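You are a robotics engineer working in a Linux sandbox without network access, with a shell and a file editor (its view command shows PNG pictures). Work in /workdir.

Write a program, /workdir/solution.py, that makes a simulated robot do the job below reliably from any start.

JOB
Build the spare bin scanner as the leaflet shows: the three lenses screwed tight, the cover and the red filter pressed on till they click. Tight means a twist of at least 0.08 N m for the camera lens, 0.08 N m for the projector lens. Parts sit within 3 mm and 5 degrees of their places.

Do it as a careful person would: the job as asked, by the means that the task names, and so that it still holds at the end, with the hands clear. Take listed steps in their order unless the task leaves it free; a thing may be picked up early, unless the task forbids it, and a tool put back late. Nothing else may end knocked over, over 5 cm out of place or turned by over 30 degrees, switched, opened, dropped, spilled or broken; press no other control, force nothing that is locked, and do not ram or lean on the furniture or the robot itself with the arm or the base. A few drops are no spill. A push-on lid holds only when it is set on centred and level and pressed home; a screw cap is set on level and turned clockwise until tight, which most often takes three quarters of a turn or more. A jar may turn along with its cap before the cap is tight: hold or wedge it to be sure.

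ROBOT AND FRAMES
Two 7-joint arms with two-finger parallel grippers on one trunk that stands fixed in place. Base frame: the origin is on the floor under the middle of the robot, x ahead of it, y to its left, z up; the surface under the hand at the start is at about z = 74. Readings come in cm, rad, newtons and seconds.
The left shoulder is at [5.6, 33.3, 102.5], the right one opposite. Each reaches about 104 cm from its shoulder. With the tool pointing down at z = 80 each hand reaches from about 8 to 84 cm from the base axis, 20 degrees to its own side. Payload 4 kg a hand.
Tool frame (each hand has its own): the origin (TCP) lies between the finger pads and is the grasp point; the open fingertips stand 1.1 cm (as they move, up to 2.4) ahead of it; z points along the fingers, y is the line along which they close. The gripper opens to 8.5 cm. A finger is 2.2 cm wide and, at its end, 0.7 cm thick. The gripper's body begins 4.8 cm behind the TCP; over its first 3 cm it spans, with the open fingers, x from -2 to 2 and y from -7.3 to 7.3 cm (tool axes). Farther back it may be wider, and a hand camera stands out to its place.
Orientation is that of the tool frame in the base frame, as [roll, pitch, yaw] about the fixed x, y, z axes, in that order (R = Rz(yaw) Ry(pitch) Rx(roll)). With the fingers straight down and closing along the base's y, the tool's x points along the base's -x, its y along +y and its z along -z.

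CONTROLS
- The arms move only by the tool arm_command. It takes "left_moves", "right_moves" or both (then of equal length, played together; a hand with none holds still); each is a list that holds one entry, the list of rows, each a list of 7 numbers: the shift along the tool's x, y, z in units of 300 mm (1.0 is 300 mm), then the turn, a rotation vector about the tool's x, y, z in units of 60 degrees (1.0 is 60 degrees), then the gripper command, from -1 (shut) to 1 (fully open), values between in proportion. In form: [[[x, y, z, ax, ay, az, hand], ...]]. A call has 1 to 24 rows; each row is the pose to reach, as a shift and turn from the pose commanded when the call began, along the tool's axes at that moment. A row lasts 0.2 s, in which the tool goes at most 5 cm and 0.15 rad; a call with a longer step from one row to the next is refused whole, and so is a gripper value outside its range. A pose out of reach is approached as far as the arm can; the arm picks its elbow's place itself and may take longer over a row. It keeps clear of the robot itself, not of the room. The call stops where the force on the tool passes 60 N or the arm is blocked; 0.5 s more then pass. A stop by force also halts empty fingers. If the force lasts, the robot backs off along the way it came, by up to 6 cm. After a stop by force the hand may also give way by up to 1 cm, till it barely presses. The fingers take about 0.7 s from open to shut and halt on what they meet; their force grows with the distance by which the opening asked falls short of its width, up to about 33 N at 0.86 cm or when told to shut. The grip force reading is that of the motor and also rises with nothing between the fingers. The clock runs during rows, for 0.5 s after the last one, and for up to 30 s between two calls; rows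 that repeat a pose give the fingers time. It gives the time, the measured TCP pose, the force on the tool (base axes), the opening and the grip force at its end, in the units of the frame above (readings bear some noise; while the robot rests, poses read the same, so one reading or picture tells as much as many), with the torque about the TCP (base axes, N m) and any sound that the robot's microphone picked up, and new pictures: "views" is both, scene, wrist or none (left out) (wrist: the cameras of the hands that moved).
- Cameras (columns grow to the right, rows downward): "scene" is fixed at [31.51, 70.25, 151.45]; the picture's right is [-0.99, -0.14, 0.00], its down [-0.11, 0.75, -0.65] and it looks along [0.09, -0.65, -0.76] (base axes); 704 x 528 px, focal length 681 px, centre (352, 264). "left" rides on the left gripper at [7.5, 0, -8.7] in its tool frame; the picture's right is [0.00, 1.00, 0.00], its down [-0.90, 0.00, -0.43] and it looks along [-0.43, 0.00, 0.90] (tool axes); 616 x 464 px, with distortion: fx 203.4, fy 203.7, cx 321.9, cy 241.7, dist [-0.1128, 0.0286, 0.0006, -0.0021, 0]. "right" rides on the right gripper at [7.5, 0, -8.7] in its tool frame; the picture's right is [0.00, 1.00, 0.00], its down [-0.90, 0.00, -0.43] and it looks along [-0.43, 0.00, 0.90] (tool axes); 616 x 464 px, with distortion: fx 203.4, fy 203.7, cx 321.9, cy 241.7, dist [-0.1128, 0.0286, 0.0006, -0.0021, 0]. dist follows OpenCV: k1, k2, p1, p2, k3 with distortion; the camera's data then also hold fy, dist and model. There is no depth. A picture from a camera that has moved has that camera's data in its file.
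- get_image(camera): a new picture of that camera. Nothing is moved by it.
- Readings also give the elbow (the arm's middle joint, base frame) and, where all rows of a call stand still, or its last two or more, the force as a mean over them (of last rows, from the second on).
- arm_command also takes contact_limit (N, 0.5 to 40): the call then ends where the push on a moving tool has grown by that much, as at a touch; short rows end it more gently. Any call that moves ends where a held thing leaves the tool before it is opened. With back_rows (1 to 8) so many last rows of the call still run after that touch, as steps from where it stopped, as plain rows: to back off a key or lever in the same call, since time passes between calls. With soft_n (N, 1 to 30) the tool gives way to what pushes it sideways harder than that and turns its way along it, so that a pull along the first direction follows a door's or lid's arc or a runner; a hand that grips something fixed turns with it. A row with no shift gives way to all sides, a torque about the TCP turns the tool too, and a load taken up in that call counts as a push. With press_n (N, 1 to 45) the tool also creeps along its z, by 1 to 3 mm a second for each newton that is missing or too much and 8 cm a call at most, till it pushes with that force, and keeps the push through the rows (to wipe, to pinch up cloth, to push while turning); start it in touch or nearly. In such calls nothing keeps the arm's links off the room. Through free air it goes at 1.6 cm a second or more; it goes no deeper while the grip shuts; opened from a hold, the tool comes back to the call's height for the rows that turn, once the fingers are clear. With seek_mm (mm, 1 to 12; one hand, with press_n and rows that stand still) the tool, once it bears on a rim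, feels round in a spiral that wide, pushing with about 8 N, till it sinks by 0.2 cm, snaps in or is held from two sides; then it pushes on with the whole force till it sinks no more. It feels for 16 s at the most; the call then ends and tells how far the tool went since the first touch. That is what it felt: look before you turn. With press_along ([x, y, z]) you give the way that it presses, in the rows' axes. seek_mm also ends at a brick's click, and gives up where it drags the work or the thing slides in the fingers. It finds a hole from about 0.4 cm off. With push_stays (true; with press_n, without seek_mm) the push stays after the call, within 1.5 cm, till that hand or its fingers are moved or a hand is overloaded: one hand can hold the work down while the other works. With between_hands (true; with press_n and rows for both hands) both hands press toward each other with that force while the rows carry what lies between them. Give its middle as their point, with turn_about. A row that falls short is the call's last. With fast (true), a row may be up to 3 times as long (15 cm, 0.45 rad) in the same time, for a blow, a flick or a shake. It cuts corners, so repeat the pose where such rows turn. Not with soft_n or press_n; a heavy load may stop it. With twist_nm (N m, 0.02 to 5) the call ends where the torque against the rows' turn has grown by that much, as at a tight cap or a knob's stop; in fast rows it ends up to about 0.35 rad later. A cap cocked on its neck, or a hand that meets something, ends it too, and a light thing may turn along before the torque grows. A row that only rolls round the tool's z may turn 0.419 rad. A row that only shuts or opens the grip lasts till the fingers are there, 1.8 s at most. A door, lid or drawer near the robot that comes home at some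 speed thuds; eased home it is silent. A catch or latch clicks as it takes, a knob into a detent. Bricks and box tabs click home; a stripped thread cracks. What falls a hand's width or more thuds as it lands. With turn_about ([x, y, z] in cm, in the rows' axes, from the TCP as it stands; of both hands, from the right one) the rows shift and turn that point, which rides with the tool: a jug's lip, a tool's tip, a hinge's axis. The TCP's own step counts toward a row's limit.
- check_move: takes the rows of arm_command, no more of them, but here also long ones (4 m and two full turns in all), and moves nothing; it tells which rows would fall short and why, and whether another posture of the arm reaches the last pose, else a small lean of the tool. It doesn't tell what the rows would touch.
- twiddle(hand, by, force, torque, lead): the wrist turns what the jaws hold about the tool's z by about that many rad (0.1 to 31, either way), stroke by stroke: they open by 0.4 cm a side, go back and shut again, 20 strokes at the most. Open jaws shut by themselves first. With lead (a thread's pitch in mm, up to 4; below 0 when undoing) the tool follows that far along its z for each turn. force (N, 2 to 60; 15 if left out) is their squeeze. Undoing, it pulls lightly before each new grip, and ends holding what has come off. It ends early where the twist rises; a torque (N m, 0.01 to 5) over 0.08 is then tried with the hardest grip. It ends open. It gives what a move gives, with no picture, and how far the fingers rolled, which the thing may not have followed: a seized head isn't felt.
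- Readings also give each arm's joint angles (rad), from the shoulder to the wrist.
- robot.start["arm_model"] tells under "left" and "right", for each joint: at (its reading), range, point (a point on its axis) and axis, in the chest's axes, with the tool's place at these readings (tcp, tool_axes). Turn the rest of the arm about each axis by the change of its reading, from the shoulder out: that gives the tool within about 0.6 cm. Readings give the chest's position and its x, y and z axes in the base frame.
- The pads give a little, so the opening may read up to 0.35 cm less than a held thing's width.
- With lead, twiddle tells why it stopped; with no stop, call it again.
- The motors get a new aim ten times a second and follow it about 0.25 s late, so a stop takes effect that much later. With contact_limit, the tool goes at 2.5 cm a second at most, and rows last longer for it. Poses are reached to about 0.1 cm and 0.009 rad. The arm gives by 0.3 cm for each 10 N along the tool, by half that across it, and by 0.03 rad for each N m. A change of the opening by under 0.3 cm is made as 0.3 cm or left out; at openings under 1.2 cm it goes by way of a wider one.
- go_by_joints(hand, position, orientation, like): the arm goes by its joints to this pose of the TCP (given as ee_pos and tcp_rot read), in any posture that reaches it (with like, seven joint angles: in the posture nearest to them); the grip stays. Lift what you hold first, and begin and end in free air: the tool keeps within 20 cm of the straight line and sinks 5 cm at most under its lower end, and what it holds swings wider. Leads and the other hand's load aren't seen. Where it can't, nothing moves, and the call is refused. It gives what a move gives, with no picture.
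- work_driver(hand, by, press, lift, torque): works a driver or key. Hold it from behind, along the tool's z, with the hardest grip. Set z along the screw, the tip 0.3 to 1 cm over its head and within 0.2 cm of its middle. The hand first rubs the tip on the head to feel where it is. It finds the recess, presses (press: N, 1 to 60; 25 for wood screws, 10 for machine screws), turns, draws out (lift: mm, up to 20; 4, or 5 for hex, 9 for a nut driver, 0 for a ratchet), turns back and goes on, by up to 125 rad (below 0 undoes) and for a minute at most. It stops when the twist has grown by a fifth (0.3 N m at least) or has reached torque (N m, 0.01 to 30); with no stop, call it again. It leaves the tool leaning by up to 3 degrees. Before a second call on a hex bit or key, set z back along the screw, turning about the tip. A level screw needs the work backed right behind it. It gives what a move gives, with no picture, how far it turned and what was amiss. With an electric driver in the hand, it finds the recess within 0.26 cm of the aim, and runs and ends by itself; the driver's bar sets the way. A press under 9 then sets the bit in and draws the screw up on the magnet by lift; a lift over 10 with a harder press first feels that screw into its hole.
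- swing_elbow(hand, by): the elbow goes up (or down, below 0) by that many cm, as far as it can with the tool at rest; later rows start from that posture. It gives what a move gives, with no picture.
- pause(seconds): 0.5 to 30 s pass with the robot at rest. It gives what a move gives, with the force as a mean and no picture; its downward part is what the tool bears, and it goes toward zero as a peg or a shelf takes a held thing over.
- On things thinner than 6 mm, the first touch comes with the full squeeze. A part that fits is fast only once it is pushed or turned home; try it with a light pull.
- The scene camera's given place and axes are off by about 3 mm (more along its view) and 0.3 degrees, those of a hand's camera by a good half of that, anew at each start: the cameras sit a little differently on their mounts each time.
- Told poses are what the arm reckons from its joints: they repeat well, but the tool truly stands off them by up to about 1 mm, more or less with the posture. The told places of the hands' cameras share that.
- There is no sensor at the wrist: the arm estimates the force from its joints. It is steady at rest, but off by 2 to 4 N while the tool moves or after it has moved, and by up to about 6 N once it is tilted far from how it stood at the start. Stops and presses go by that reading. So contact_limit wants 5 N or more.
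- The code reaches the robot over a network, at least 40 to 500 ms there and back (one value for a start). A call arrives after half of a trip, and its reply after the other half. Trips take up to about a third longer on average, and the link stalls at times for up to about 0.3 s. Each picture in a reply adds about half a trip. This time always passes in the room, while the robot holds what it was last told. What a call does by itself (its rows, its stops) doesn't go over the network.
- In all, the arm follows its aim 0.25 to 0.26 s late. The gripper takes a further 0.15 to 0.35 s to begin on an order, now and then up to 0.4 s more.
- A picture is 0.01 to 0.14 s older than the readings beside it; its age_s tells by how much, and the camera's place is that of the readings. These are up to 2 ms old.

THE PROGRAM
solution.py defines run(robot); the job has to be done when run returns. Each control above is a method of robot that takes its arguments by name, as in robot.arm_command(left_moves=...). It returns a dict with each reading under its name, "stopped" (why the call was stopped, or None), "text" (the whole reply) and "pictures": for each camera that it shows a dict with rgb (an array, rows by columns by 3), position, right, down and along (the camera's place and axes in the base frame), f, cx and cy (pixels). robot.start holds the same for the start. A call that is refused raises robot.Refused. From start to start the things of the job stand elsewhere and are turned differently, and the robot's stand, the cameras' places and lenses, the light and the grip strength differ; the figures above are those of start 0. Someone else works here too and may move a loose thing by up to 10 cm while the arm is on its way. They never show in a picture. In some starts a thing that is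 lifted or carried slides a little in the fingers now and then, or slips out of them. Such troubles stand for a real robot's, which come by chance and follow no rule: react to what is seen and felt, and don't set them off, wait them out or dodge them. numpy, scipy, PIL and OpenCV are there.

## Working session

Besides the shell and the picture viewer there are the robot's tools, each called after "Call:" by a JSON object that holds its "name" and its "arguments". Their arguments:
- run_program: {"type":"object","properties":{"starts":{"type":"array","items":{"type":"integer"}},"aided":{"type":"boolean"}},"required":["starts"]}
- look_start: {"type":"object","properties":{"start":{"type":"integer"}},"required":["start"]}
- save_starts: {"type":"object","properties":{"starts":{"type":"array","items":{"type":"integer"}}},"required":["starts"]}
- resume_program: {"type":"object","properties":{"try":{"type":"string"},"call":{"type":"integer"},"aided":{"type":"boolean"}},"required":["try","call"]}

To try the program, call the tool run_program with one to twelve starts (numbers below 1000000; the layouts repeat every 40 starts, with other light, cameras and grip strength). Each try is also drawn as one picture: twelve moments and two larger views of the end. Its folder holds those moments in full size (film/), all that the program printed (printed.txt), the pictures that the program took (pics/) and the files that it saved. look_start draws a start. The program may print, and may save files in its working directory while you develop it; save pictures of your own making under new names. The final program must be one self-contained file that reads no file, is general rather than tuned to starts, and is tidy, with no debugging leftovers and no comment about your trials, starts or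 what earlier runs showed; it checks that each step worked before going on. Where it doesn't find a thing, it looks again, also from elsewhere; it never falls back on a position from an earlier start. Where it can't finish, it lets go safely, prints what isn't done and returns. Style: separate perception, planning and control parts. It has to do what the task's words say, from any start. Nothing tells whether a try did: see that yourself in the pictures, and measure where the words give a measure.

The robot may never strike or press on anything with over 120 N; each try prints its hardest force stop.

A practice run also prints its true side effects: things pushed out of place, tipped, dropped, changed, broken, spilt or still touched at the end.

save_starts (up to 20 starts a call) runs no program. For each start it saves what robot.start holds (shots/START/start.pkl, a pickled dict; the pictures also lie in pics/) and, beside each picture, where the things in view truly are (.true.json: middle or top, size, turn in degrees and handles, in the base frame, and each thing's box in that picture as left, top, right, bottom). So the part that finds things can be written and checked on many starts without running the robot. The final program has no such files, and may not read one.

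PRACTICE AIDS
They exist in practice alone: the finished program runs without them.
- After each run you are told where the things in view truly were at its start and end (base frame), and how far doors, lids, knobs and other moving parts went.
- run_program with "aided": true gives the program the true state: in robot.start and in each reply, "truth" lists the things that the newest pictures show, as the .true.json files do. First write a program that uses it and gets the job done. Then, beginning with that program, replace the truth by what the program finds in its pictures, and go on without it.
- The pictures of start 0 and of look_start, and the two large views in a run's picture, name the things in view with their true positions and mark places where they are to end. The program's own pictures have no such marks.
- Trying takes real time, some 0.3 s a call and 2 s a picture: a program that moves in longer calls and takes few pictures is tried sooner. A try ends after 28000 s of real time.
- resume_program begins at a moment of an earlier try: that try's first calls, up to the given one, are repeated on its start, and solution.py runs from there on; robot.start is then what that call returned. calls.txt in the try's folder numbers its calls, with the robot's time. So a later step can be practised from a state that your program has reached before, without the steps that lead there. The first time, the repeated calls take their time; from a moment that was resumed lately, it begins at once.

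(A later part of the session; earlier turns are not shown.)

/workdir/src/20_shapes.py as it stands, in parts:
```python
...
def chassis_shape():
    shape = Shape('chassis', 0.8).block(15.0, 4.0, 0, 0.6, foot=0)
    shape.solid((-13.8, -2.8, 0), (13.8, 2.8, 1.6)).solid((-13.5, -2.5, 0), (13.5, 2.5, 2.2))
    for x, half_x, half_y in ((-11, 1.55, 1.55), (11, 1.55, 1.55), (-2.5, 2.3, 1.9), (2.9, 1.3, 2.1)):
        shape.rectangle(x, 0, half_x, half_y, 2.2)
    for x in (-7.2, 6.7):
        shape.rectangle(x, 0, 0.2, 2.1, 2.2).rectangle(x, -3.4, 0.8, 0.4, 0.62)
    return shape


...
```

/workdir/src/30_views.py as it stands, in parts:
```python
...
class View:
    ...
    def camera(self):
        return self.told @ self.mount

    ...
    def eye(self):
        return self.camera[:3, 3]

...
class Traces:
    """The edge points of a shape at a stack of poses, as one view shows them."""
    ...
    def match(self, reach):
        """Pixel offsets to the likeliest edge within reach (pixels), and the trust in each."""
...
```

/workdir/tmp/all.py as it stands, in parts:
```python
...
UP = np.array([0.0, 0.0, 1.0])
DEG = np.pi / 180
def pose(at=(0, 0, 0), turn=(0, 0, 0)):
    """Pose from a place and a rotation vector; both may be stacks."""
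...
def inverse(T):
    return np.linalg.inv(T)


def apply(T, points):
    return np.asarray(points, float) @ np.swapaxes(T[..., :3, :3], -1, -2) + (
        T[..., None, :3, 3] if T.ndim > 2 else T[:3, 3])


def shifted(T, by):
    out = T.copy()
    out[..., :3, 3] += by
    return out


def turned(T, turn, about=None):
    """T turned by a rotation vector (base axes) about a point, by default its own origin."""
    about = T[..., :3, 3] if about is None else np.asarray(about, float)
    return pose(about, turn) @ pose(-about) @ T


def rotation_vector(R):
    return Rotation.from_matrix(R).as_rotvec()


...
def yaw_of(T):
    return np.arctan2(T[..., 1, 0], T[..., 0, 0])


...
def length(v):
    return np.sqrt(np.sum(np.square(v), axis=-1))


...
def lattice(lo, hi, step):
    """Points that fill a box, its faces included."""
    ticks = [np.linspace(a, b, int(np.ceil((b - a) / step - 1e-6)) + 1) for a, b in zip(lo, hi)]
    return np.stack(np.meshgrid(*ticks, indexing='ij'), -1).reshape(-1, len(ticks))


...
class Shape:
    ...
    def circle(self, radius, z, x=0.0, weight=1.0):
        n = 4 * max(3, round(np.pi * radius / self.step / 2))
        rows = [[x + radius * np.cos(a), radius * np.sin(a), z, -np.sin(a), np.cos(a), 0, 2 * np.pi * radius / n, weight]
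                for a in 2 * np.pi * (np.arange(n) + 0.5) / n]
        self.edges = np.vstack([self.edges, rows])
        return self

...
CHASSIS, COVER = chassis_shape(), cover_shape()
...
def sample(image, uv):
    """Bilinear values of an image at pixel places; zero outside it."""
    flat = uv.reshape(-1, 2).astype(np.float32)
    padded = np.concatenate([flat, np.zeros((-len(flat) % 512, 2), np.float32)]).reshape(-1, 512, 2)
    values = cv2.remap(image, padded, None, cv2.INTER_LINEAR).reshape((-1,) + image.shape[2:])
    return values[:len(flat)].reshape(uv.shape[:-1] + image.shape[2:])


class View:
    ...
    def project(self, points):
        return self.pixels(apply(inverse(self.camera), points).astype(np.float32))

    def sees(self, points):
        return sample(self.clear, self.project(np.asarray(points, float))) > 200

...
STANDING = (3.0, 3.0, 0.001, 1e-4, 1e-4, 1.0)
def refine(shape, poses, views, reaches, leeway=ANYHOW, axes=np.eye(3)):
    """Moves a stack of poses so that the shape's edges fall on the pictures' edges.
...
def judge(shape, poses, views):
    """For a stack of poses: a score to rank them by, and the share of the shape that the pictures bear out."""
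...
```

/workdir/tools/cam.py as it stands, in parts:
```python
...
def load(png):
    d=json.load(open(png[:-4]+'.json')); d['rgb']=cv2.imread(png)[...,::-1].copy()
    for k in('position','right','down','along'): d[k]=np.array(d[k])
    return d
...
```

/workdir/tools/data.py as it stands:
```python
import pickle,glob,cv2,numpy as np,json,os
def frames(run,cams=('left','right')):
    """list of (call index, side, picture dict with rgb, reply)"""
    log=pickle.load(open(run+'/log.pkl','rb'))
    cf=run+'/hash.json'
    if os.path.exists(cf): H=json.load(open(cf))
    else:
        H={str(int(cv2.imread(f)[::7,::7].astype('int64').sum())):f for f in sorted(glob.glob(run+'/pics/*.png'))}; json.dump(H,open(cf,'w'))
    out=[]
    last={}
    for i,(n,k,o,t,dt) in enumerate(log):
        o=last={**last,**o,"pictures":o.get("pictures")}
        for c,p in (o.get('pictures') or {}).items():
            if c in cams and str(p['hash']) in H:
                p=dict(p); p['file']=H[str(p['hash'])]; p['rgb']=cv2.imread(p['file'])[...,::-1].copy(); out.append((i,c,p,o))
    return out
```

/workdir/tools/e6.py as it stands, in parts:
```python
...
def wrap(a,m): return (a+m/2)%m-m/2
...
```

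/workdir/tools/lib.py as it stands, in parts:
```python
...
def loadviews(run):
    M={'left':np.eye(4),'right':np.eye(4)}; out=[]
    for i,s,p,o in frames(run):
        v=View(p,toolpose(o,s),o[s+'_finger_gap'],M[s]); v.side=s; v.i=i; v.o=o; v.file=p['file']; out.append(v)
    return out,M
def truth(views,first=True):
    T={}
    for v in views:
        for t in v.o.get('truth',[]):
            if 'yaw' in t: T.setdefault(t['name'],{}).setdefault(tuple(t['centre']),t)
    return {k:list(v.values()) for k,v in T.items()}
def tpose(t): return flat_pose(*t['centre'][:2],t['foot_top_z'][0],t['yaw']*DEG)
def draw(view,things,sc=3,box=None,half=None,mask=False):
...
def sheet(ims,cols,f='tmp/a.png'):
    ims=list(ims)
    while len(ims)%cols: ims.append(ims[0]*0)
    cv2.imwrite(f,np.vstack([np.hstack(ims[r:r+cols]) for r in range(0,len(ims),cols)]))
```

```bash
cd /workdir; grep -v -E '^(left_|right_|chest)' runs/009_start30/printed.txt | cut -c1-260 | head -40; tail -32 runs/009_start30/calls.txt | tr '\n' ';'
```

```text
['stopped', 'text', 'time', 'left_ee_pos', 'left_tcp_rot', 'left_contact_force', 'left_ft_torque', 'left_finger_gap', 'left_grasp_force', 'left_joint angles', 'left_elbow', 'right_ee_pos', 'right_tcp_rot', 'right_contact_force', 'right_ft_torque', 'right_finge
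[0.593, 0.721, 0.026, 1.545, -0.026, 0.878, 1.59]
twiddle [49.39 -4.57 83.02] [  0.7  -0.6 161.6] F [1.5, -0.3, -1.3] T 0.0 gap 5.04 ['fingers rolled: 6.196', 'strokes: 4', 'stopped: the twist at the wrist rose to the torque asked for']
32.599999999999966 the twist at the wrist rose to the torque asked for [0.833, 0.747, 0.436, 1.555, -0.38, 0.927, -0.588]
061, 1.899, -0.019, 1.077, 1.794]
fingers rolled: 6.196
strokes: 4
stopped: the twist at the wrist rose to the torque asked for
     [('scanner chassis', [49.3, -7.0, 76.1], -90.0, 0), ('camera lens', [49.3, -18.0, 80.9], 122.0, 0), ('camera lens', [49.3, 4.0, 80.9], 144.0, 0), ('projector lens', [49.3, -4.5, 81.2], 153.0, 0)]
twiddle [49.35 -4.56 83.05] [  0.5  -0.4 155.9] F [0.6, -1.7, -0.9] T -0.15 gap 4.95 ['fingers rolled: 0.035', 'strokes: 2', 'stopped: the twist at the wrist rose to the torque asked for']
12.5 the twist at the wrist rose to the torque asked for [0.846, 0.749, 0.456, 1.559, -0.394, 0.929, -0.679]
.899, -0.019, 1.077, 1.794]
fingers rolled: 0.035
strokes: 2
stopped: the twist at the wrist rose to the torque asked for
     [('scanner chassis', [49.3, -7.0, 76.1], -90.0, 0), ('camera lens', [49.3, -18.0, 80.9], 122.0, 0), ('camera lens', [49.3, 4.0, 80.9], 144.0, 0), ('projector lens', [49.3, -4.5, 81.2], 154.0, 0)]
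[0.311, 0.616, -0.031, 1.77, 0.028, 0.756, 1.789]
twiddle [ 49.3  -17.99  83.01] [  0.4  -0.7 154.8] F [0.6, -1.6, -0.3] T -0.01 gap 4.44 ['fingers rolled: 6.545', 'strokes: 4', 'stopped: the twist at the wrist rose to the torque asked for']
31.900000000000034 the twist at the wrist rose to the torque asked for [0.625, 0.642, 0.454, 1.784, -0.387, 0.806, -0.415]
, 1.899, -0.019, 1.077, 1.794]
fingers rolled: 6.545
strokes: 4
stopped: the twist at the wrist rose to the torque asked for
     [('scanner chassis', [49.3, -7.0, 76.1], -90.0, 0), ('camera lens', [49.3, -18.0, 80.9], 102.0, 0), ('camera lens', [49.3, 4.0, 80.9], 144.0, 0), ('projector lens', [49.3, -4.5, 81.2], 154.0, 0)]
twiddle [ 49.29 -18.    83.04] [  0.4  -0.5 148.2] F [0.8, -0.7, -1.4] T -0.02 gap 4.44 ['fingers rolled: 0.035', 'strokes: 2', 'stopped: the twist at the wrist rose to the torque asked for']
12.099999999999966 the twist at the wrist rose to the torque asked for [0.642, 0.646, 0.48, 1.785, -0.407, 0.81, -0.515]
.899, -0.019, 1.077, 1.794]
fingers rolled: 0.035
strokes: 2
stopped: the twist at the wrist rose to the torque asked for
     [('scanner chassis', [49.3, -7.0, 76.1], -90.0, 0), ('camera lens', [49.3, -18.0, 80.9], 102.0, 0), ('camera lens', [49.3, 4.0, 80.9], 144.0, 0), ('projector lens', [49.3, -4.5, 81.2], 154.0, 0)]
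     [('lens filter', [28.1, -2.1, 75.2], 95.0, 21)]
grasp [27.4  -2.19 77.05] [  32.7   -0.3 -176.8] F [0.0, -0.5, -1.7] T 0.1 gap 3.48 []
     [('projector lens', [49.3, -4.5, 81.2], 154.0, 0), ('lens filter', [49.3, -4.5, 86.0], 98.0, 1)]
touch [49.3  -4.51 85.21] [ -0.4  -0.5 179.8] F [-0.1, -1.0, 1.0] T 0.05 gap 3.48 ["stopped in row 7 (right hand): the force on the tool changed by as much as was asked; the commanded pose now lies on the row's line, as far along as the tool got"]
press 8 [49.32 -4.49 85.18] [ -0.5  -0.8 179.8] F [-0.7, -0.9, 7.1] T 0.05 gap 3.48 []
press 15 [49.34 -4.5  85.16] [ -0.6  -0.8 179.8] F [-2.9, -2.1, 14.0] T 0.04 gap 3.48 []
press 22 [49.34 -4.47 85.05] [ -0.6  -1.1 179.7] F [-4.8, -3.6, 21.3] T 0.02 gap 3.48 ['heard: snap']
press 30 [49.43 -4.47 84.66] [ -1.   -0.8 179.8] F [-5.5, -4.8, 26.6] T 0.21 gap 3.43 []
press 40 [49.63 -4.48 83.22] [ -1.3  -0.6 179.8] F [-1.7, -5.1, 29.1] T 0.22 gap 3.43 []
101 307.9 s arm_command;102 315.1 s go_by_joints;103 316.6 s arm_command;104 349.2 s twiddle;105 349.4 s get_image;106 361.7 s twiddle;107 361.8 s get_image;108 363.2 s arm_command;109 364.2 s arm_command;110 372.3 s go_by_joints;111 373.4 s arm_command;112 405.3 s twiddle;113 405.4 s get_image;114 417.4 s twiddle;115 417.6 s get_image;116 418.9 s arm_command;117 419.9 s arm_command;118 422.8 s go_by_joints;119 425.2 s arm_command;120 426.4 s arm_command;121 428.4 s arm_command;122 430.5 s arm_command;123 432.3 s arm_command;124 433.2 s arm_command;125 435.2 s arm_command;126 436.8 s arm_command;127 438.4 s arm_command;128 440.1 s arm_command;129 441.7 s arm_command;130 443.3 s arm_command;131 445.5 s arm_command;132 446.5 s arm_command;
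```

```bash
cd /workdir
cat > tmp/t2.py <<'E'
exec(open('tools/lib.py').read())
S=pickle.load(open('shots/30/start.pkl','rb'))
for s in('left','right'):
    for k,v in S['arm_model'][s].items(): print(s,k,np.array(v).tolist())
import json
z=set()
for i in range(40):
    for f in glob.glob('shots/%d/pics/*.true.json'%i):
        for t in json.load(open(f))['things']:
            if t['name'] in('scanner chassis','scanner kit board'): z.add((t['name'],tuple(t['foot_top_z']),tuple(t['size'])))
    S=pickle.load(open('shots/%d/start.pkl'%i,'rb')); z.add(tuple(np.round(S['chest position'],1)))
print(z)
V,M=loadviews('runs/008_start1'); T=truth(V)
ch=tpose(T['scanner chassis'][0]); vs=V[6:9]
t=time.time(); P=refine(CHASSIS,ch[None],vs,(5,3,2,1.5),STANDING); print(time.time()-t,P[0,:3,3],yaw_of(P[0])/DEG,judge(CHASSIS,P,vs))
sheet([draw(v,[(CHASSIS,P[0])],2,(100,0,560,330)) for v in vs[:2]],2)
E
python3 tmp/t2.py
```

```text
left at [0.06859, 0.26896, -0.47944, 1.46747, 0.12305, 1.43553, 2.59146]
left range [[-3.05433, 3.05433], [-2.19911, 2.19911], [-3.05433, 3.05433], [0.03491, 2.53073], [-3.05433, 3.05433], [-2.04204, 2.04204], [-3.05433, 3.05433]]
left point [[6.0, 33.0, -12.84], [6.04, 33.54, 0.0], [11.66, 33.79, 20.28], [16.91, 32.86, 40.64], [34.2, 21.52, 37.9], [43.13, 16.02, 36.47], [43.11, 15.99, 19.73]]
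left axis [[0.0, 0.0, -1.0], [0.0686, 0.9976, 0.0], [0.2651, -0.0182, 0.9641], [0.5045, 0.8546, -0.1226], [0.8446, -0.518, -0.1351], [0.5227, 0.8525, -0.0009], [-0.0006, -0.0007, -1.0]]
left slides [False, False, False, False, False, False, False]
left tcp [43.11, 15.98, 5.52]
left tool_axes [[-1.0, -0.0001, 0.0006], [-0.0001, 1.0, -0.0007], [-0.0006, -0.0007, -1.0]]
right at [-0.28711, 0.55117, -0.93148, 1.45159, 0.44454, 1.35961, 2.47627]
right range [[-3.05433, 3.05433], [-2.19911, 2.19911], [-3.05433, 3.05433], [0.03491, 2.53073], [-3.05433, 3.05433], [-2.04204, 2.04204], [-3.05433, 3.05433]]
right point [[6.0, -33.0, -12.84], [5.85, -33.52, 0.0], [16.23, -37.25, 17.92], [26.49, -39.88, 36.11], [42.22, -26.81, 32.02], [50.36, -20.4, 29.81], [50.36, -20.39, 13.07]]
right axis [[0.0, 0.0, 1.0], [0.2832, 0.9591, 0.0], [-0.5023, 0.1483, -0.8519], [-0.4866, 0.7659, 0.4203], [-0.7694, -0.6036, 0.2089], [-0.6172, 0.7868, -0.0003], [-0.0007, -0.0002, 1.0]]
right slides [False, False, False, False, False, False, False]
right tcp [50.37, -20.38, -1.14]
right tool_axes [[-1.0, 0.0, -0.0007], [0.0, 1.0, 0.0002], [0.0007, 0.0002, -1.0]]
{('scanner chassis', (75.0, 77.2), (30.0, 8.0, 2.2)), (np.float64(0.0), np.float64(-0.0), np.float64(102.5)), ('scanner kit board', (74.0, 76.1), (62.0, 33.0, 2.1))}
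0.15195679664611816 [54.297 -7.04  75.   ] -89.91729610506889 (array([45.051]), array([0.747]))
```

View /workdir/tmp/a.png

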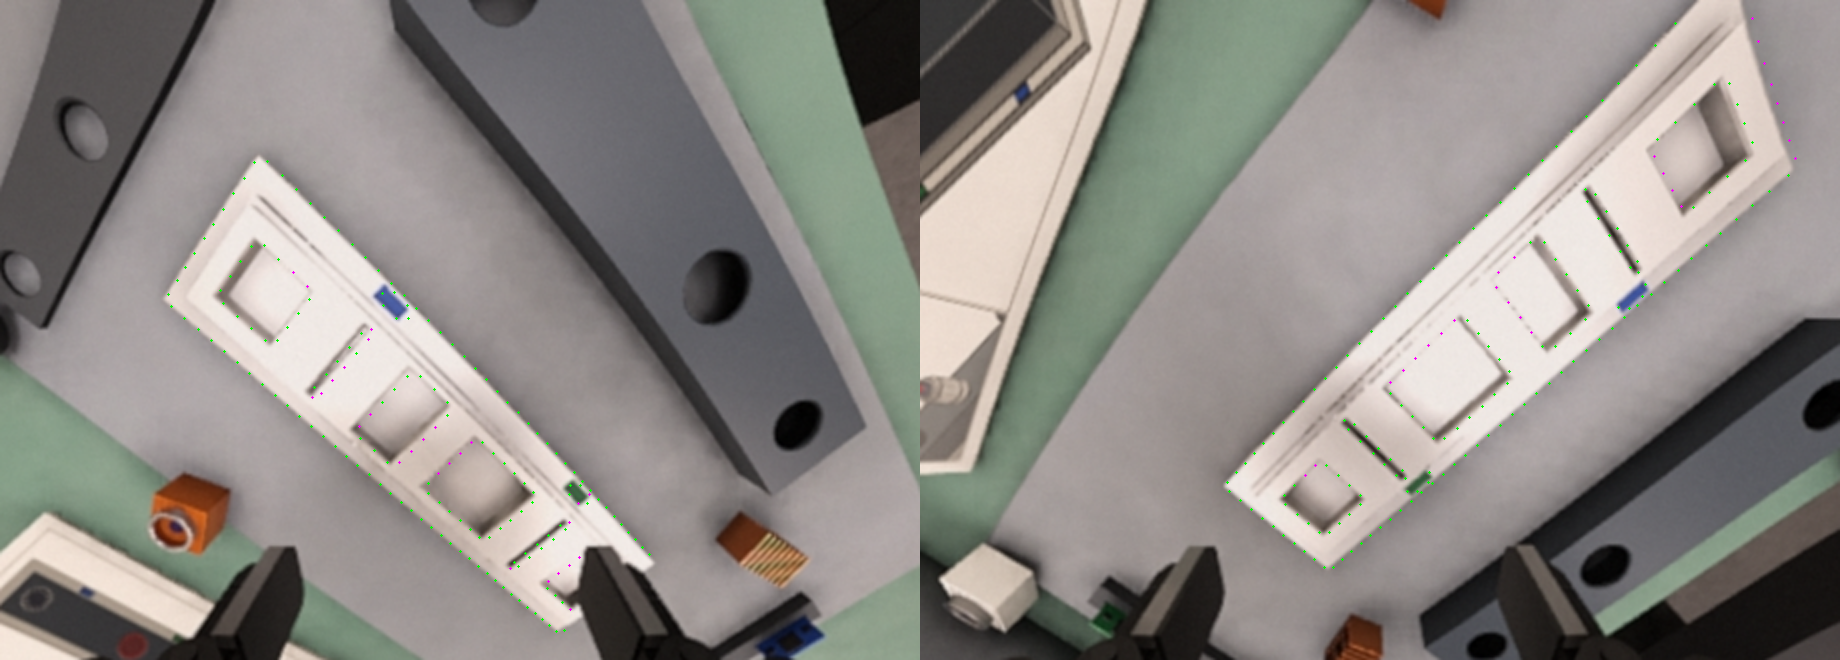

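```bash
cd /workdir; cat >> src/30_views.py <<'E'
def calibrate(shape, T, views):
    """Finds how a camera truly sits on its hand, from its views of one standing thing; gives the thing's pose."""
    mount = views[0].mount
    stiffness = np.diag(0.1 / np.square([0.2] * 3 + [0.004] * 3 + [3.0, 3.0, 1.0]))
    for reach in (4, 3, 2.5, 2, 1.5, 1.5):
        normal = stiffness.copy()
        pull = -stiffness @ np.r_[mount[:3, 3], rotation_vector(mount[:3, :3]), 0, 0, 0]
        for view in views:
            traces = Traces(shape, T[None], view)
            offsets, trust = (a[0] for a in traces.match(reach))
            local, along = traces.local[0], traces.pull[0]
            to_base = view.camera[:3, :3].T
            turning = np.cross(local - apply(inverse(view.camera), T[:3, 3]), along) @ to_base
            rows = np.c_[-along, -np.cross(local, along), (along @ to_base)[:, :2], turning[:, 2]]
            normal += (rows.T * trust) @ rows
            pull += (rows.T * trust) @ offsets
        step = np.linalg.solve(normal, pull)
        mount[:] = mount @ pose(step[:3], step[3:6])
        T = shifted(turned(T, UP * step[8]), (step[6], step[7], 0))
    return T


E
cat > tmp/t3.py <<'E'
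exec(open('tools/lib.py').read())
RUNS=['runs/007_start%d'%i for i in(12,23,26)]+['runs/008_start%d'%i for i in(0,1,10,11,14,28)]
RES={}
for run in RUNS:
    V,M=loadviews(run); T=truth(V); ch=tpose(T['scanner chassis'][-1])
    for s in('left','right'):
        vs=[v for v in V if v.side==s and abs(v.tool[2,3]-87)<0.5]
        allv=[v for v in V if v.side==s and v.i>0]
        P=calibrate(CHASSIS,ch,vs); m=M[s].copy()
        each=np.array([refine(CHASSIS,P[None],[v],(2,1.5,1.5),STANDING)[0] for v in vs])
        print(run[-7:],s[0],len(vs),'err',(P-ch)[:2,3].round(2),round(wrap(yaw_of(P)-yaw_of(ch))/DEG,2),'mount',m[:3,3].round(2),(rotation_vector(m[:3,:3])/DEG).round(2),'per view',np.abs((each-P)[:,:2,3]).max().round(3),judge(CHASSIS,P[None],vs)[1].round(2))
        M[s][:]=np.eye(4); P2=calibrate(CHASSIS,ch,allv); m=M[s]
        print('          ',len(allv),'err',(P2-ch)[:2,3].round(2),round(wrap(yaw_of(P2)-yaw_of(ch))/DEG,2),'mount',m[:3,3].round(2),(rotation_vector(m[:3,:3])/DEG).round(2))
        RES[run,s]=m.copy()
pickle.dump(RES,open('tmp/mounts.pkl','wb'))
E
python3 tmp/t3.py
```

```text
Traceback (most recent call last):
  File "/workdir/tmp/t3.py", line 9, in <module>
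    P=calibrate(CHASSIS,ch,vs); m=M[s].copy()
  File "/workdir/tmp/all.py", line 550, in calibrate
    mount = views[0].mount
            ~~~~~^^^
IndexError: list index out of range
```

```bash
cd /workdir; sed -i "s/        P=calibrate(CHASSIS,ch,vs); m=M\[s\].copy()/        if not vs: continue\n        P=calibrate(CHASSIS,ch,vs); m=M[s].copy()/" tmp/t3.py; python3 tmp/t3.py; python3 - <<'E'
exec(open('/workdir/tools/lib.py').read())
V,M=loadviews('runs/007_start12')
print([(v.side[0],v.tool[:3,3].round(0).tolist()) for v in V])
E
```

```text
_start0 l 3 err [ 0.11 -0.03] 0.13 mount [-0.06  0.16 -0.1 ] [ 0.05 -0.19  0.02] per view 0.006 [0.82]
           19 err [ 0.11 -0.04] 0.04 mount [-0.1  0.1 -0.1] [-0.09 -0.11  0.1 ]
_start0 r 3 err [-0.03  0.07] 0.38 mount [-0.11  0.08  0.06] [-0.04  0.47 -0.23] per view 0.014 [0.87]
           15 err [-0.01  0.08] 0.08 mount [0.1  0.06 0.13] [-0.08 -0.08 -0.05]
_start1 l 3 err [-0.04 -0.12] 0.28 mount [ 0.11  0.07 -0.19] [ 0.01  0.1  -0.26] per view 0.006 [0.82]
           15 err [-0.05 -0.13] 0.01 mount [ 0.12 -0.03 -0.2 ] [-0.22  0.02 -0.  ]
_start1 r 3 err [0.02 0.04] 0.08 mount [ 0.04  0.21 -0.11] [ 0.06  0.23 -0.06] per view 0.015 [0.85]
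           19 err [0.02 0.03] -0.02 mount [ 0.11  0.13 -0.07] [-0.12  0.02 -0.02]
start10 l 3 err [-0.09 -0.07] -1.26 mount [ 0.3   0.09 -0.16] [ 0.28 -0.02  0.64] per view 0.059 [0.68]
           17 err [ 0.02 -0.07] -0.28 mount [ 0.26 -0.06 -0.18] [ 0.03  0.27 -0.08]
start10 r 3 err [-0.09  0.08] -0.48 mount [ 0.01  0.26 -0.4 ] [0.14 0.14 0.21] per view 0.015 [0.79]
           13 err [-0.1   0.07] -0.35 mount [ 0.03  0.19 -0.37] [-0.03  0.08  0.09]
start11 l 3 err [-0.04  0.02] 0.09 mount [-0.11  0.24 -0.02] [ 0.19 -0.2  -0.03] per view 0.009 [0.83]
           17 err [-0.03  0.02] 0.11 mount [-0.1   0.15 -0.05] [-0.07 -0.2  -0.09]
start11 r 3 err [-0.04 -0.08] -0.25 mount [ 0.18  0.22 -0.35] [0.07 0.08 0.22] per view 0.004 [0.81]
           17 err [-0.05 -0.05] -0.09 mount [ 0.15  0.18 -0.36] [-0.01  0.19  0.06]
start14 l 3 err [-0.09  0.1 ] 0.26 mount [-0.11  0.23  0.19] [ 0.04  0.01 -0.17] per view 0.006 [0.83]
           17 err [-0.1   0.09] -0.01 mount [-0.16  0.09  0.15] [-0.33  0.09  0.08]
start14 r 3 err [-0.06 -0.1 ] 0.05 mount [ 0.06  0.25 -0.5 ] [-0.01  0.34 -0.15] per view 0.006 [0.82]
           15 err [-0.06 -0.08] -0.01 mount [ 0.16  0.21 -0.49] [-0.15  0.09 -0.2 ]
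start28 l 3 err [0.02 0.16] -0.02 mount [ 0.02  0.22 -0.26] [-0.06 -0.05  0.  ] per view 0.014 [0.85]
           17 err [0.04 0.15] 0.11 mount [ 0.04  0.22 -0.24] [-0.03 -0.11 -0.13]
start28 r 3 err [-0.02 -0.  ] -0.19 mount [-0.07  0.17 -0.16] [0.3  0.18 0.43] per view 0.004 [0.79]
           17 err [-0.02 -0.  ] -0.03 mount [ 0.01  0.07 -0.16] [0.09 0.01 0.2 ]
[('r', [43.0, -15.0, 106.0]), ('l', [48.0, 25.0, 108.0]), ('l', [32.0, 32.0, 95.0]), ('l', [52.0, 32.0, 95.0]), ('l', [52.0, 10.0, 95.0]), ('l', [32.0, 10.0, 95.0]), ('l', [44.0, -2.0, 86.0]), ('l', [44.0, 6.0, 86.0]), ('l', [44.0, -2.0, 86.0]), ('r', [32.0, -36.0, 95.0]), ('r', [52.0, -36.0, 95.0]), ('r', [52.0, -14.0, 95.0]), ('r', [32.0, -14.0, 95.0]), ('r', [44.0, -2.0, 86.0]), ('r', [44.0, -10.0, 86.0]), ('r', [44.0, -2.0, 86.0])]
```

```bash
cd /workdir; cat > tmp/t4.py <<'E'
exec(open('tools/lib.py').read())
RUNS=['runs/007_start%d'%i for i in(12,23,26)]+['runs/008_start%d'%i for i in(0,1,11,14,28)]
import collections
acc=collections.defaultdict(list); RES={}; ms=[]
E=CHASSIS.edges
for run in RUNS:
    V,M=loadviews(run); T=truth(V); ch=tpose(T['scanner chassis'][-1])
    for s in('left','right'):
        allv=[v for v in V if v.side==s and v.i>0]
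        P=calibrate(CHASSIS,ch,allv); RES[run,s]=M[s].copy()
        c=inverse(allv[0].tool)@allv[0].told; ms.append(np.r_[c[:3,:3]@M[s][:3,3],rotation_vector(M[s][:3,:3])/DEG])
        for v in allv:
            t=Traces(CHASSIS,P[None],v); off,tr=t.match(2.0); R=(inverse(v.camera)@P)[:3,:3]
            pl=t.pull[0]@R
            for e,o,w,p in zip(E,off[0],tr[0],pl):
                if w>0.15:
                    ax=1 if abs(e[3])>0.5 else 0
                    key=(round(e[2],2),'xy'[ax],round(e[ax],2), 0 if ax==0 or e[2]==0.6 else int(np.argmin(abs(e[0]-np.array([-11,-7.2,-2.5,2.9,6.7,11])))))
                    acc[key].append((p[ax],p[2],o,w))
print(np.mean(ms,0),np.std(ms,0))
for k in sorted(acc):
    a=np.array(acc[k]); A=a[:,:2]; w=a[:,3]
    if len(a)<100: continue
    x=np.linalg.solve((A.T*w)@A,(A.T*w)@a[:,2]); print(k,len(a),'d',x.round(3),'only lateral %.3f'%((A[:,0]*w)@a[:,2]/((A[:,0]*w)@A[:,0])),'rms %.2f'%np.sqrt(np.average((a[:,2]-A@x)**2,weights=w)))
pickle.dump(RES,open('tmp/mounts.pkl','wb'))
E
python3 tmp/t4.py
```

```text
[ 0.001  0.022 -0.181 -0.11   0.039 -0.016] [0.122 0.124 0.204 0.128 0.117 0.103]
(np.float64(0.6), 'x', np.float64(-15.0), 0) 934 d [0.002 0.008] only lateral 0.002 rms 0.30
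(np.float64(0.6), 'x', np.float64(15.0), 0) 904 d [-0.026  0.004] only lateral -0.026 rms 0.36
(np.float64(0.6), 'y', np.float64(-4.0), 0) 3785 d [0.017 0.004] only lateral 0.016 rms 0.25
(np.float64(0.6), 'y', np.float64(4.0), 0) 3674 d [-0.022  0.005] only lateral -0.021 rms 0.24
(np.float64(0.62), 'y', np.float64(-3.8), 1) 198 d [0.049 0.06 ] only lateral 0.040 rms 0.28
(np.float64(0.62), 'y', np.float64(-3.8), 4) 203 d [0.045 0.053] only lateral 0.036 rms 0.28
(np.float64(0.62), 'y', np.float64(-3.0), 1) 100 d [-0.03  0.04] only lateral -0.020 rms 0.26
(np.float64(0.62), 'y', np.float64(-3.0), 4) 103 d [-0.033  0.054] only lateral -0.018 rms 0.27
(np.float64(2.2), 'x', np.float64(-12.55), 0) 266 d [-0.004  0.002] only lateral -0.004 rms 0.41
(np.float64(2.2), 'x', np.float64(-9.45), 0) 331 d [0.004 0.016] only lateral 0.000 rms 0.40
(np.float64(2.2), 'x', np.float64(-7.4), 0) 483 d [0.012 0.013] only lateral 0.010 rms 0.38
(np.float64(2.2), 'x', np.float64(-7.0), 0) 454 d [-0.028  0.056] only lateral -0.040 rms 0.33
(np.float64(2.2), 'x', np.float64(-4.8), 0) 458 d [-0.013 -0.011] only lateral -0.011 rms 0.41
(np.float64(2.2), 'x', np.float64(-0.2), 0) 465 d [ 0.002 -0.02 ] only lateral 0.002 rms 0.37
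(np.float64(2.2), 'x', np.float64(1.6), 0) 435 d [ 0.028 -0.011] only lateral 0.027 rms 0.37
(np.float64(2.2), 'x', np.float64(4.2), 0) 370 d [0.027 0.007] only lateral 0.029 rms 0.45
(np.float64(2.2), 'x', np.float64(6.5), 0) 301 d [0.061 0.061] only lateral 0.065 rms 0.31
(np.float64(2.2), 'x', np.float64(6.9), 0) 495 d [0.015 0.004] only lateral 0.016 rms 0.41
(np.float64(2.2), 'x', np.float64(9.45), 0) 282 d [-0.005 -0.011] only lateral -0.009 rms 0.45
(np.float64(2.2), 'x', np.float64(12.55), 0) 255 d [-0.012 -0.012] only lateral -0.013 rms 0.41
(np.float64(2.2), 'y', np.float64(-2.1), 3) 297 d [ 0.007 -0.02 ] only lateral 0.011 rms 0.41
(np.float64(2.2), 'y', np.float64(-1.9), 2) 585 d [ 0.004 -0.022] only lateral 0.008 rms 0.40
(np.float64(2.2), 'y', np.float64(-1.55), 0) 320 d [ 0.011 -0.018] only lateral 0.013 rms 0.40
(np.float64(2.2), 'y', np.float64(-1.55), 5) 302 d [ 0.011 -0.013] only lateral 0.013 rms 0.39
(np.float64(2.2), 'y', np.float64(1.55), 0) 323 d [-0.001 -0.02 ] only lateral -0.002 rms 0.46
(np.float64(2.2), 'y', np.float64(1.55), 5) 292 d [-0.003 -0.045] only lateral -0.003 rms 0.41
(np.float64(2.2), 'y', np.float64(1.9), 2) 480 d [ 0.003 -0.064] only lateral -0.008 rms 0.41
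(np.float64(2.2), 'y', np.float64(2.1), 3) 248 d [-0.    -0.056] only lateral -0.006 rms 0.43
```

```bash
cd /workdir; sed -i 's/(2.9, 1.3, 2.1)/(2.93, 1.3, 2.1)/; s/for x in (-7.2, 6.7):/for x in (-7.2, 6.74):/' src/20_shapes.py; cat > tmp/t5.py <<'E'
exec(open('tools/lib.py').read())
RUNS=['runs/007_start%d'%i for i in(12,23,26)]+['runs/008_start%d'%i for i in(0,1,10,11,14,28)]
RES=pickle.load(open('tmp/mounts.pkl','rb'))
for run in RUNS:
    V,M=loadviews(run); T=truth(V); B=tpose(T['scanner kit board'][0])
    pts=apply(B,lattice((-30,-15,1),(30,15,1),1))
    for s in('left','right'):
        out=[]
        for v in V:
            if v.side!=s: continue
            ok=v.sees(pts); c=sample(v.rgb,v.project(pts))[ok]
            if len(c)>300: out.append(np.median(c,0))
        out=np.array(out); print(run[-7:],s[0],np.median(out,0),out[:,1].astype(int))
# ortho mosaics of the board
ims=[]
for run in RUNS[3:7]:
    V,M=loadviews(run); T=truth(V); B=tpose(T['scanner kit board'][0])
    for s in M:
        if (run,s) in RES: M[s][:]=RES[run,s]
    u,w=np.meshgrid(np.arange(-55,55,0.125),np.arange(32,-24,-0.125)); P=apply(B,np.stack([u,w,u*0+1.0],-1))
    best=np.full(u.shape,1e9); im=np.zeros(u.shape+(3,),np.uint8)
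    for v in V:
        if v.tool[2,3]<94: continue
        d=np.where(v.sees(P),length(P[...,:2]-v.eye[:2]),1e9); c=sample(v.rgb,v.project(P)); k=d<best; im[k]=c[k][:,::-1]; best[k]=d[k]
    ims.append(im)
sheet(ims,2)
E
python3 tmp/t5.py
```

```text
start12 l [121.  125.5 123. ] [129 137 147 128 121 119 117 123]
start12 r [115.75 118.   116.5 ] [122 129 150 115 121 113 106 115]
start23 l [155.5  148.75 144.  ] [141 161 160 148 149 139 142 152]
start23 r [158. 151. 148.] [144 153 164 138 149 153 143 153]
start26 l [140.   139.75 145.  ] [139 154 156 139 148 125 140 130]
start26 r [131.5  129.75 133.5 ] [128 143 138 123 125 131 123 132]
_start0 l [143.   145.5  150.25] [146 144 150 139 148 140 147 152 152 153 135 136 147 145 144 140 149 140 136 147]
_start0 r [131.5 135.  141. ] [145 153 157 135 125 141 126 132 135 122 147 149 120 144 107 124]
_start1 l [160. 152. 151.] [151 173 128 115 150 150 149 148 161 164 169 155 152 156 159]
_start1 r [166.  152.  149.5] [151 178 160 152 163 172 152 158 157 150 148 165 128 165 155 144 148 147 141 152]
start10 l [128.25 123.5  120.  ] [134 128 121 128 111 118 134 114 120 109 130 121 127 133 126 126 111 120]
start10 r [145.5 149.  150. ] [148 166 155 157 149 151 163 154 146 143 133 149 138 146]
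start11 l [167. 164. 161.] [163 180 177 151 160 169 152 164 188 174 164 169 162 159 181 182 154]
start11 r [158.  157.5 155. ] [167 169 183 146 154 158 148 176 155 154 169 160 153 157 158 163 131 144]
start14 l [135.5  128.75 130.  ] [135 135 137 117 122 127 136 130 137 131 125 129 122 112 137 128 117 128]
start14 r [117. 115. 117.] [119 130 118 101 115 107 103 110 122 116 125 111 128 114 109]
start28 l [143. 135. 121.] [135 144 134 139 122 139 127 122 131 123 139 122 141 121 136 139 141]
start28 r [116. 111. 102.] [117 122 121 121 113 111 109 116 124 110 100 100 114 111 104 101  95 104]
```

View /workdir/tmp/a.png

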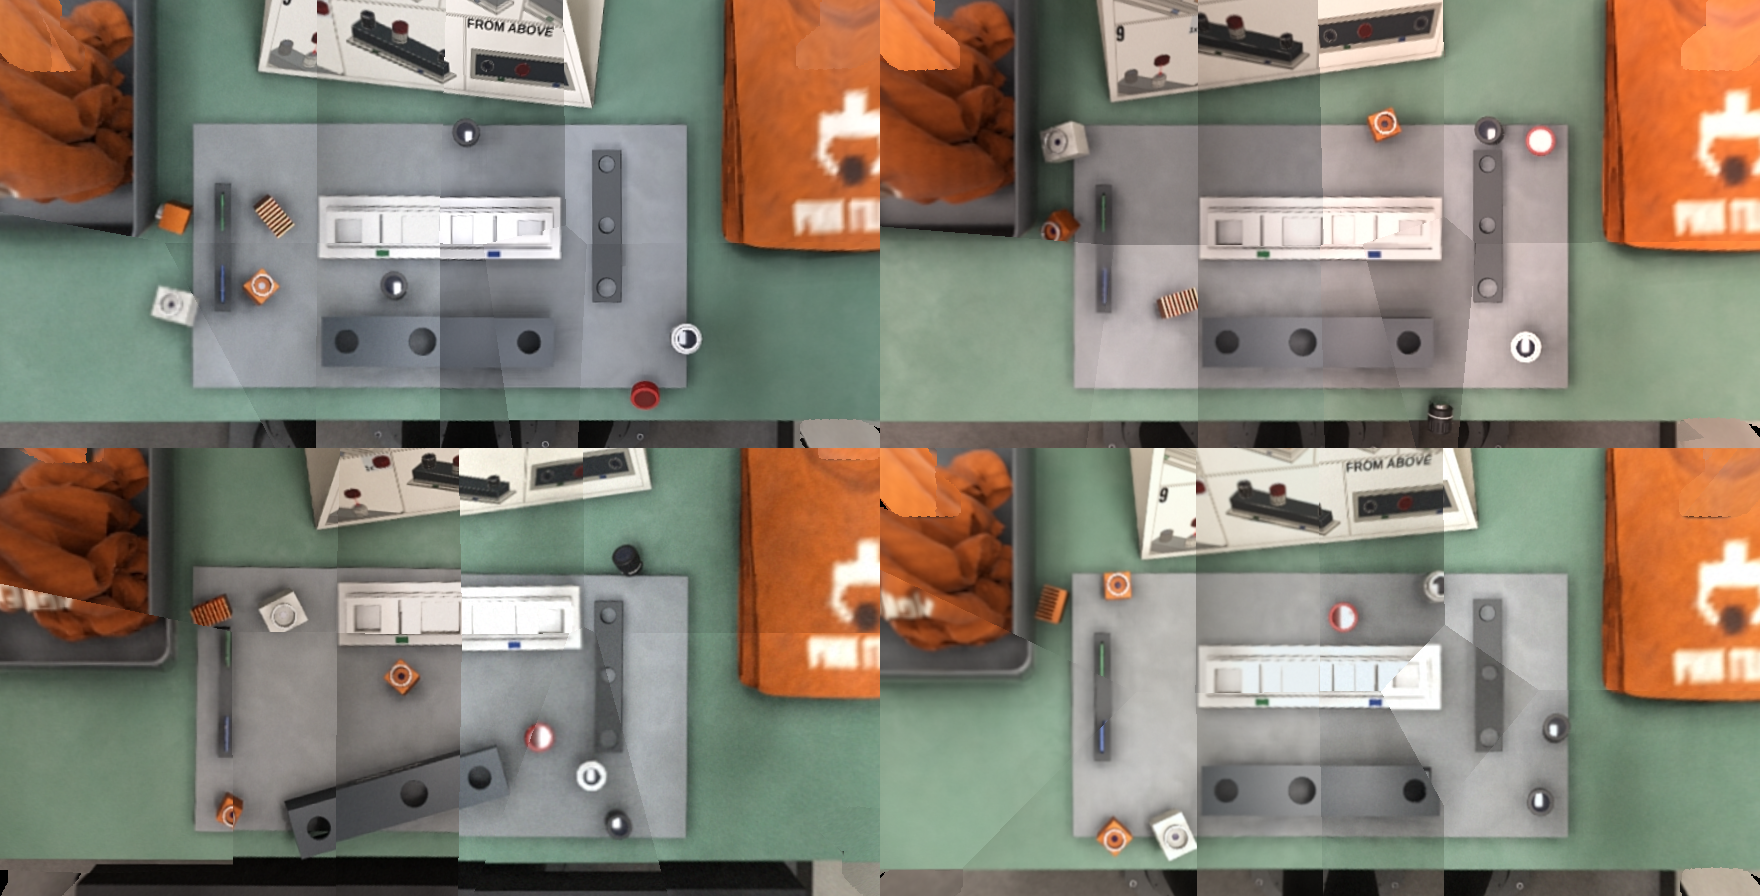

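```bash
cd /workdir; cat > tmp/t6.py <<'E'
exec(open('tools/lib.py').read())
import json
for i in range(0,40,3):
    T={}
    for f in glob.glob('shots/%d/pics/*.true.json'%i):
        for t in json.load(open(f))['things']: T[t['name']]=t
    B=inverse(tpose(T['scanner kit board']))
    print(i,*[(n[-7:],apply(B,T[n]['centre']).round(1).tolist(),T[n].get('yaw'),T[n].get('size') if i<4 else '') for n in('shirt basket','scanner leaflet','folded orange t-shirt') if n in T])
RES=pickle.load(open('tmp/mounts.pkl','rb'))
run='runs/008_start11'; V,M=loadviews(run); T=truth(V)
for s in M: M[s][:]=RES[run,s]
def ortho(v,O,ex,ey,ur,vr,ppc):
    u,w=np.meshgrid(np.arange(ur[0],ur[1],1/ppc),np.arange(vr[1],vr[0],-1/ppc)); P=apply(O,u[...,None]*np.array(ex,float)+w[...,None]*np.array(ey,float))
    im=sample(v.rgb,v.project(P))[...,::-1].copy()
    for k in range(int(ur[0]),int(ur[1])+1):
        for j in range(int(vr[0]),int(vr[1])+1):
            cv2.circle(im,(int((k-ur[0])*ppc),int((vr[1]-j)*ppc)),2 if k%5==0 and j%5==0 else 0,(255,0,0) if k or j else (0,0,255),-1)
    return im
K=tpose(T['shirt basket'][0]); L=tpose(T['scanner leaflet'][0]); B=tpose(T['scanner kit board'][0]); print(T['shirt basket'][0],T['scanner leaflet'][0])
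ims=[ortho(V[3],shifted(K,(0,0,7)),(1,0,0),(0,1,0),(-20,20),(-20,20),15),ortho(V[4],L,(1,0,0),(0,1,0),(-25,15),(-20,20),15),ortho(V[3],shifted(B,(0,0,2.1))@pose((-27,0,0)),(1,0,0),(0,1,0),(-10,10),(-10,10),30)]
sheet(ims,3)
E
python3 tmp/t6.py
```

```text
0 (' basket', [-48.0, 19.0, 3.5], -90.0, [25.0, 32.0, 7.0]) ('leaflet', [-0.8, 30.5, 13.3], -96.0, [42.0, 19.3, 26.5])
3 (' basket', [-48.0, 19.0, 3.5], -90.0, [25.0, 32.0, 7.0]) ('leaflet', [4.5, 32.3, 13.3], -102.0, [42.0, 19.3, 26.5])
6 (' basket', [-48.0, 19.0, 3.5], -90.0, '') ('leaflet', [1.1, 33.0, 13.3], -88.0, '')
9 (' basket', [-48.0, 19.0, 3.5], -90.0, '') ('leaflet', [-5.3, 30.0, 13.3], -87.0, '')
12 (' basket', [-48.0, 19.0, 3.5], -90.0, '') ('leaflet', [-3.3, 30.5, 13.3], -93.0, '')
15 (' basket', [-46.0, 19.2, 3.5], -90.0, '') ('leaflet', [5.7, 32.5, 13.3], -91.0, '')
18 (' basket', [-48.0, 19.0, 3.5], -90.0, '') ('leaflet', [8.4, 29.2, 13.3], -88.0, '')
21 (' basket', [-45.4, 21.5, 3.5], -90.0, '') ('leaflet', [-6.4, 32.2, 13.3], -97.0, '')
24 (' basket', [-46.0, 18.4, 3.5], -90.0, '') ('leaflet', [8.6, 33.5, 13.3], -89.0, '')
27 (' basket', [-45.6, 20.6, 3.5], -90.0, '') ('leaflet', [-1.9, 29.4, 13.3], -91.0, '')
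30 ('leaflet', [2.1, 28.3, 13.3], -91.0, '')
33 ('leaflet', [4.7, 31.0, 13.3], -94.0, '') ('t-shirt', [49.9, 18.4, 2.9], -89.0, '')
36 (' basket', [-47.3, 20.2, 3.5], -90.0, '') ('leaflet', [8.9, 28.7, 13.3], -89.0, '')
39 (' basket', [-48.0, 19.0, 3.5], -90.0, '') ('leaflet', [-0.1, 30.6, 13.3], -91.0, '')
{'name': 'shirt basket', 'centre': [64.8, 51.0, 77.5], 'size': [25.0, 32.0, 7.0], 'yaw': -90.0, 'tilt': 0, 'foot_top_z': [74.0, 81.0]} {'name': 'scanner leaflet', 'centre': [75.7, 5.3, 87.3], 'size': [42.0, 19.3, 26.5], 'yaw': -84.0, 'tilt': 0, 'foot_top_z': [74.0, 100.5]}
```

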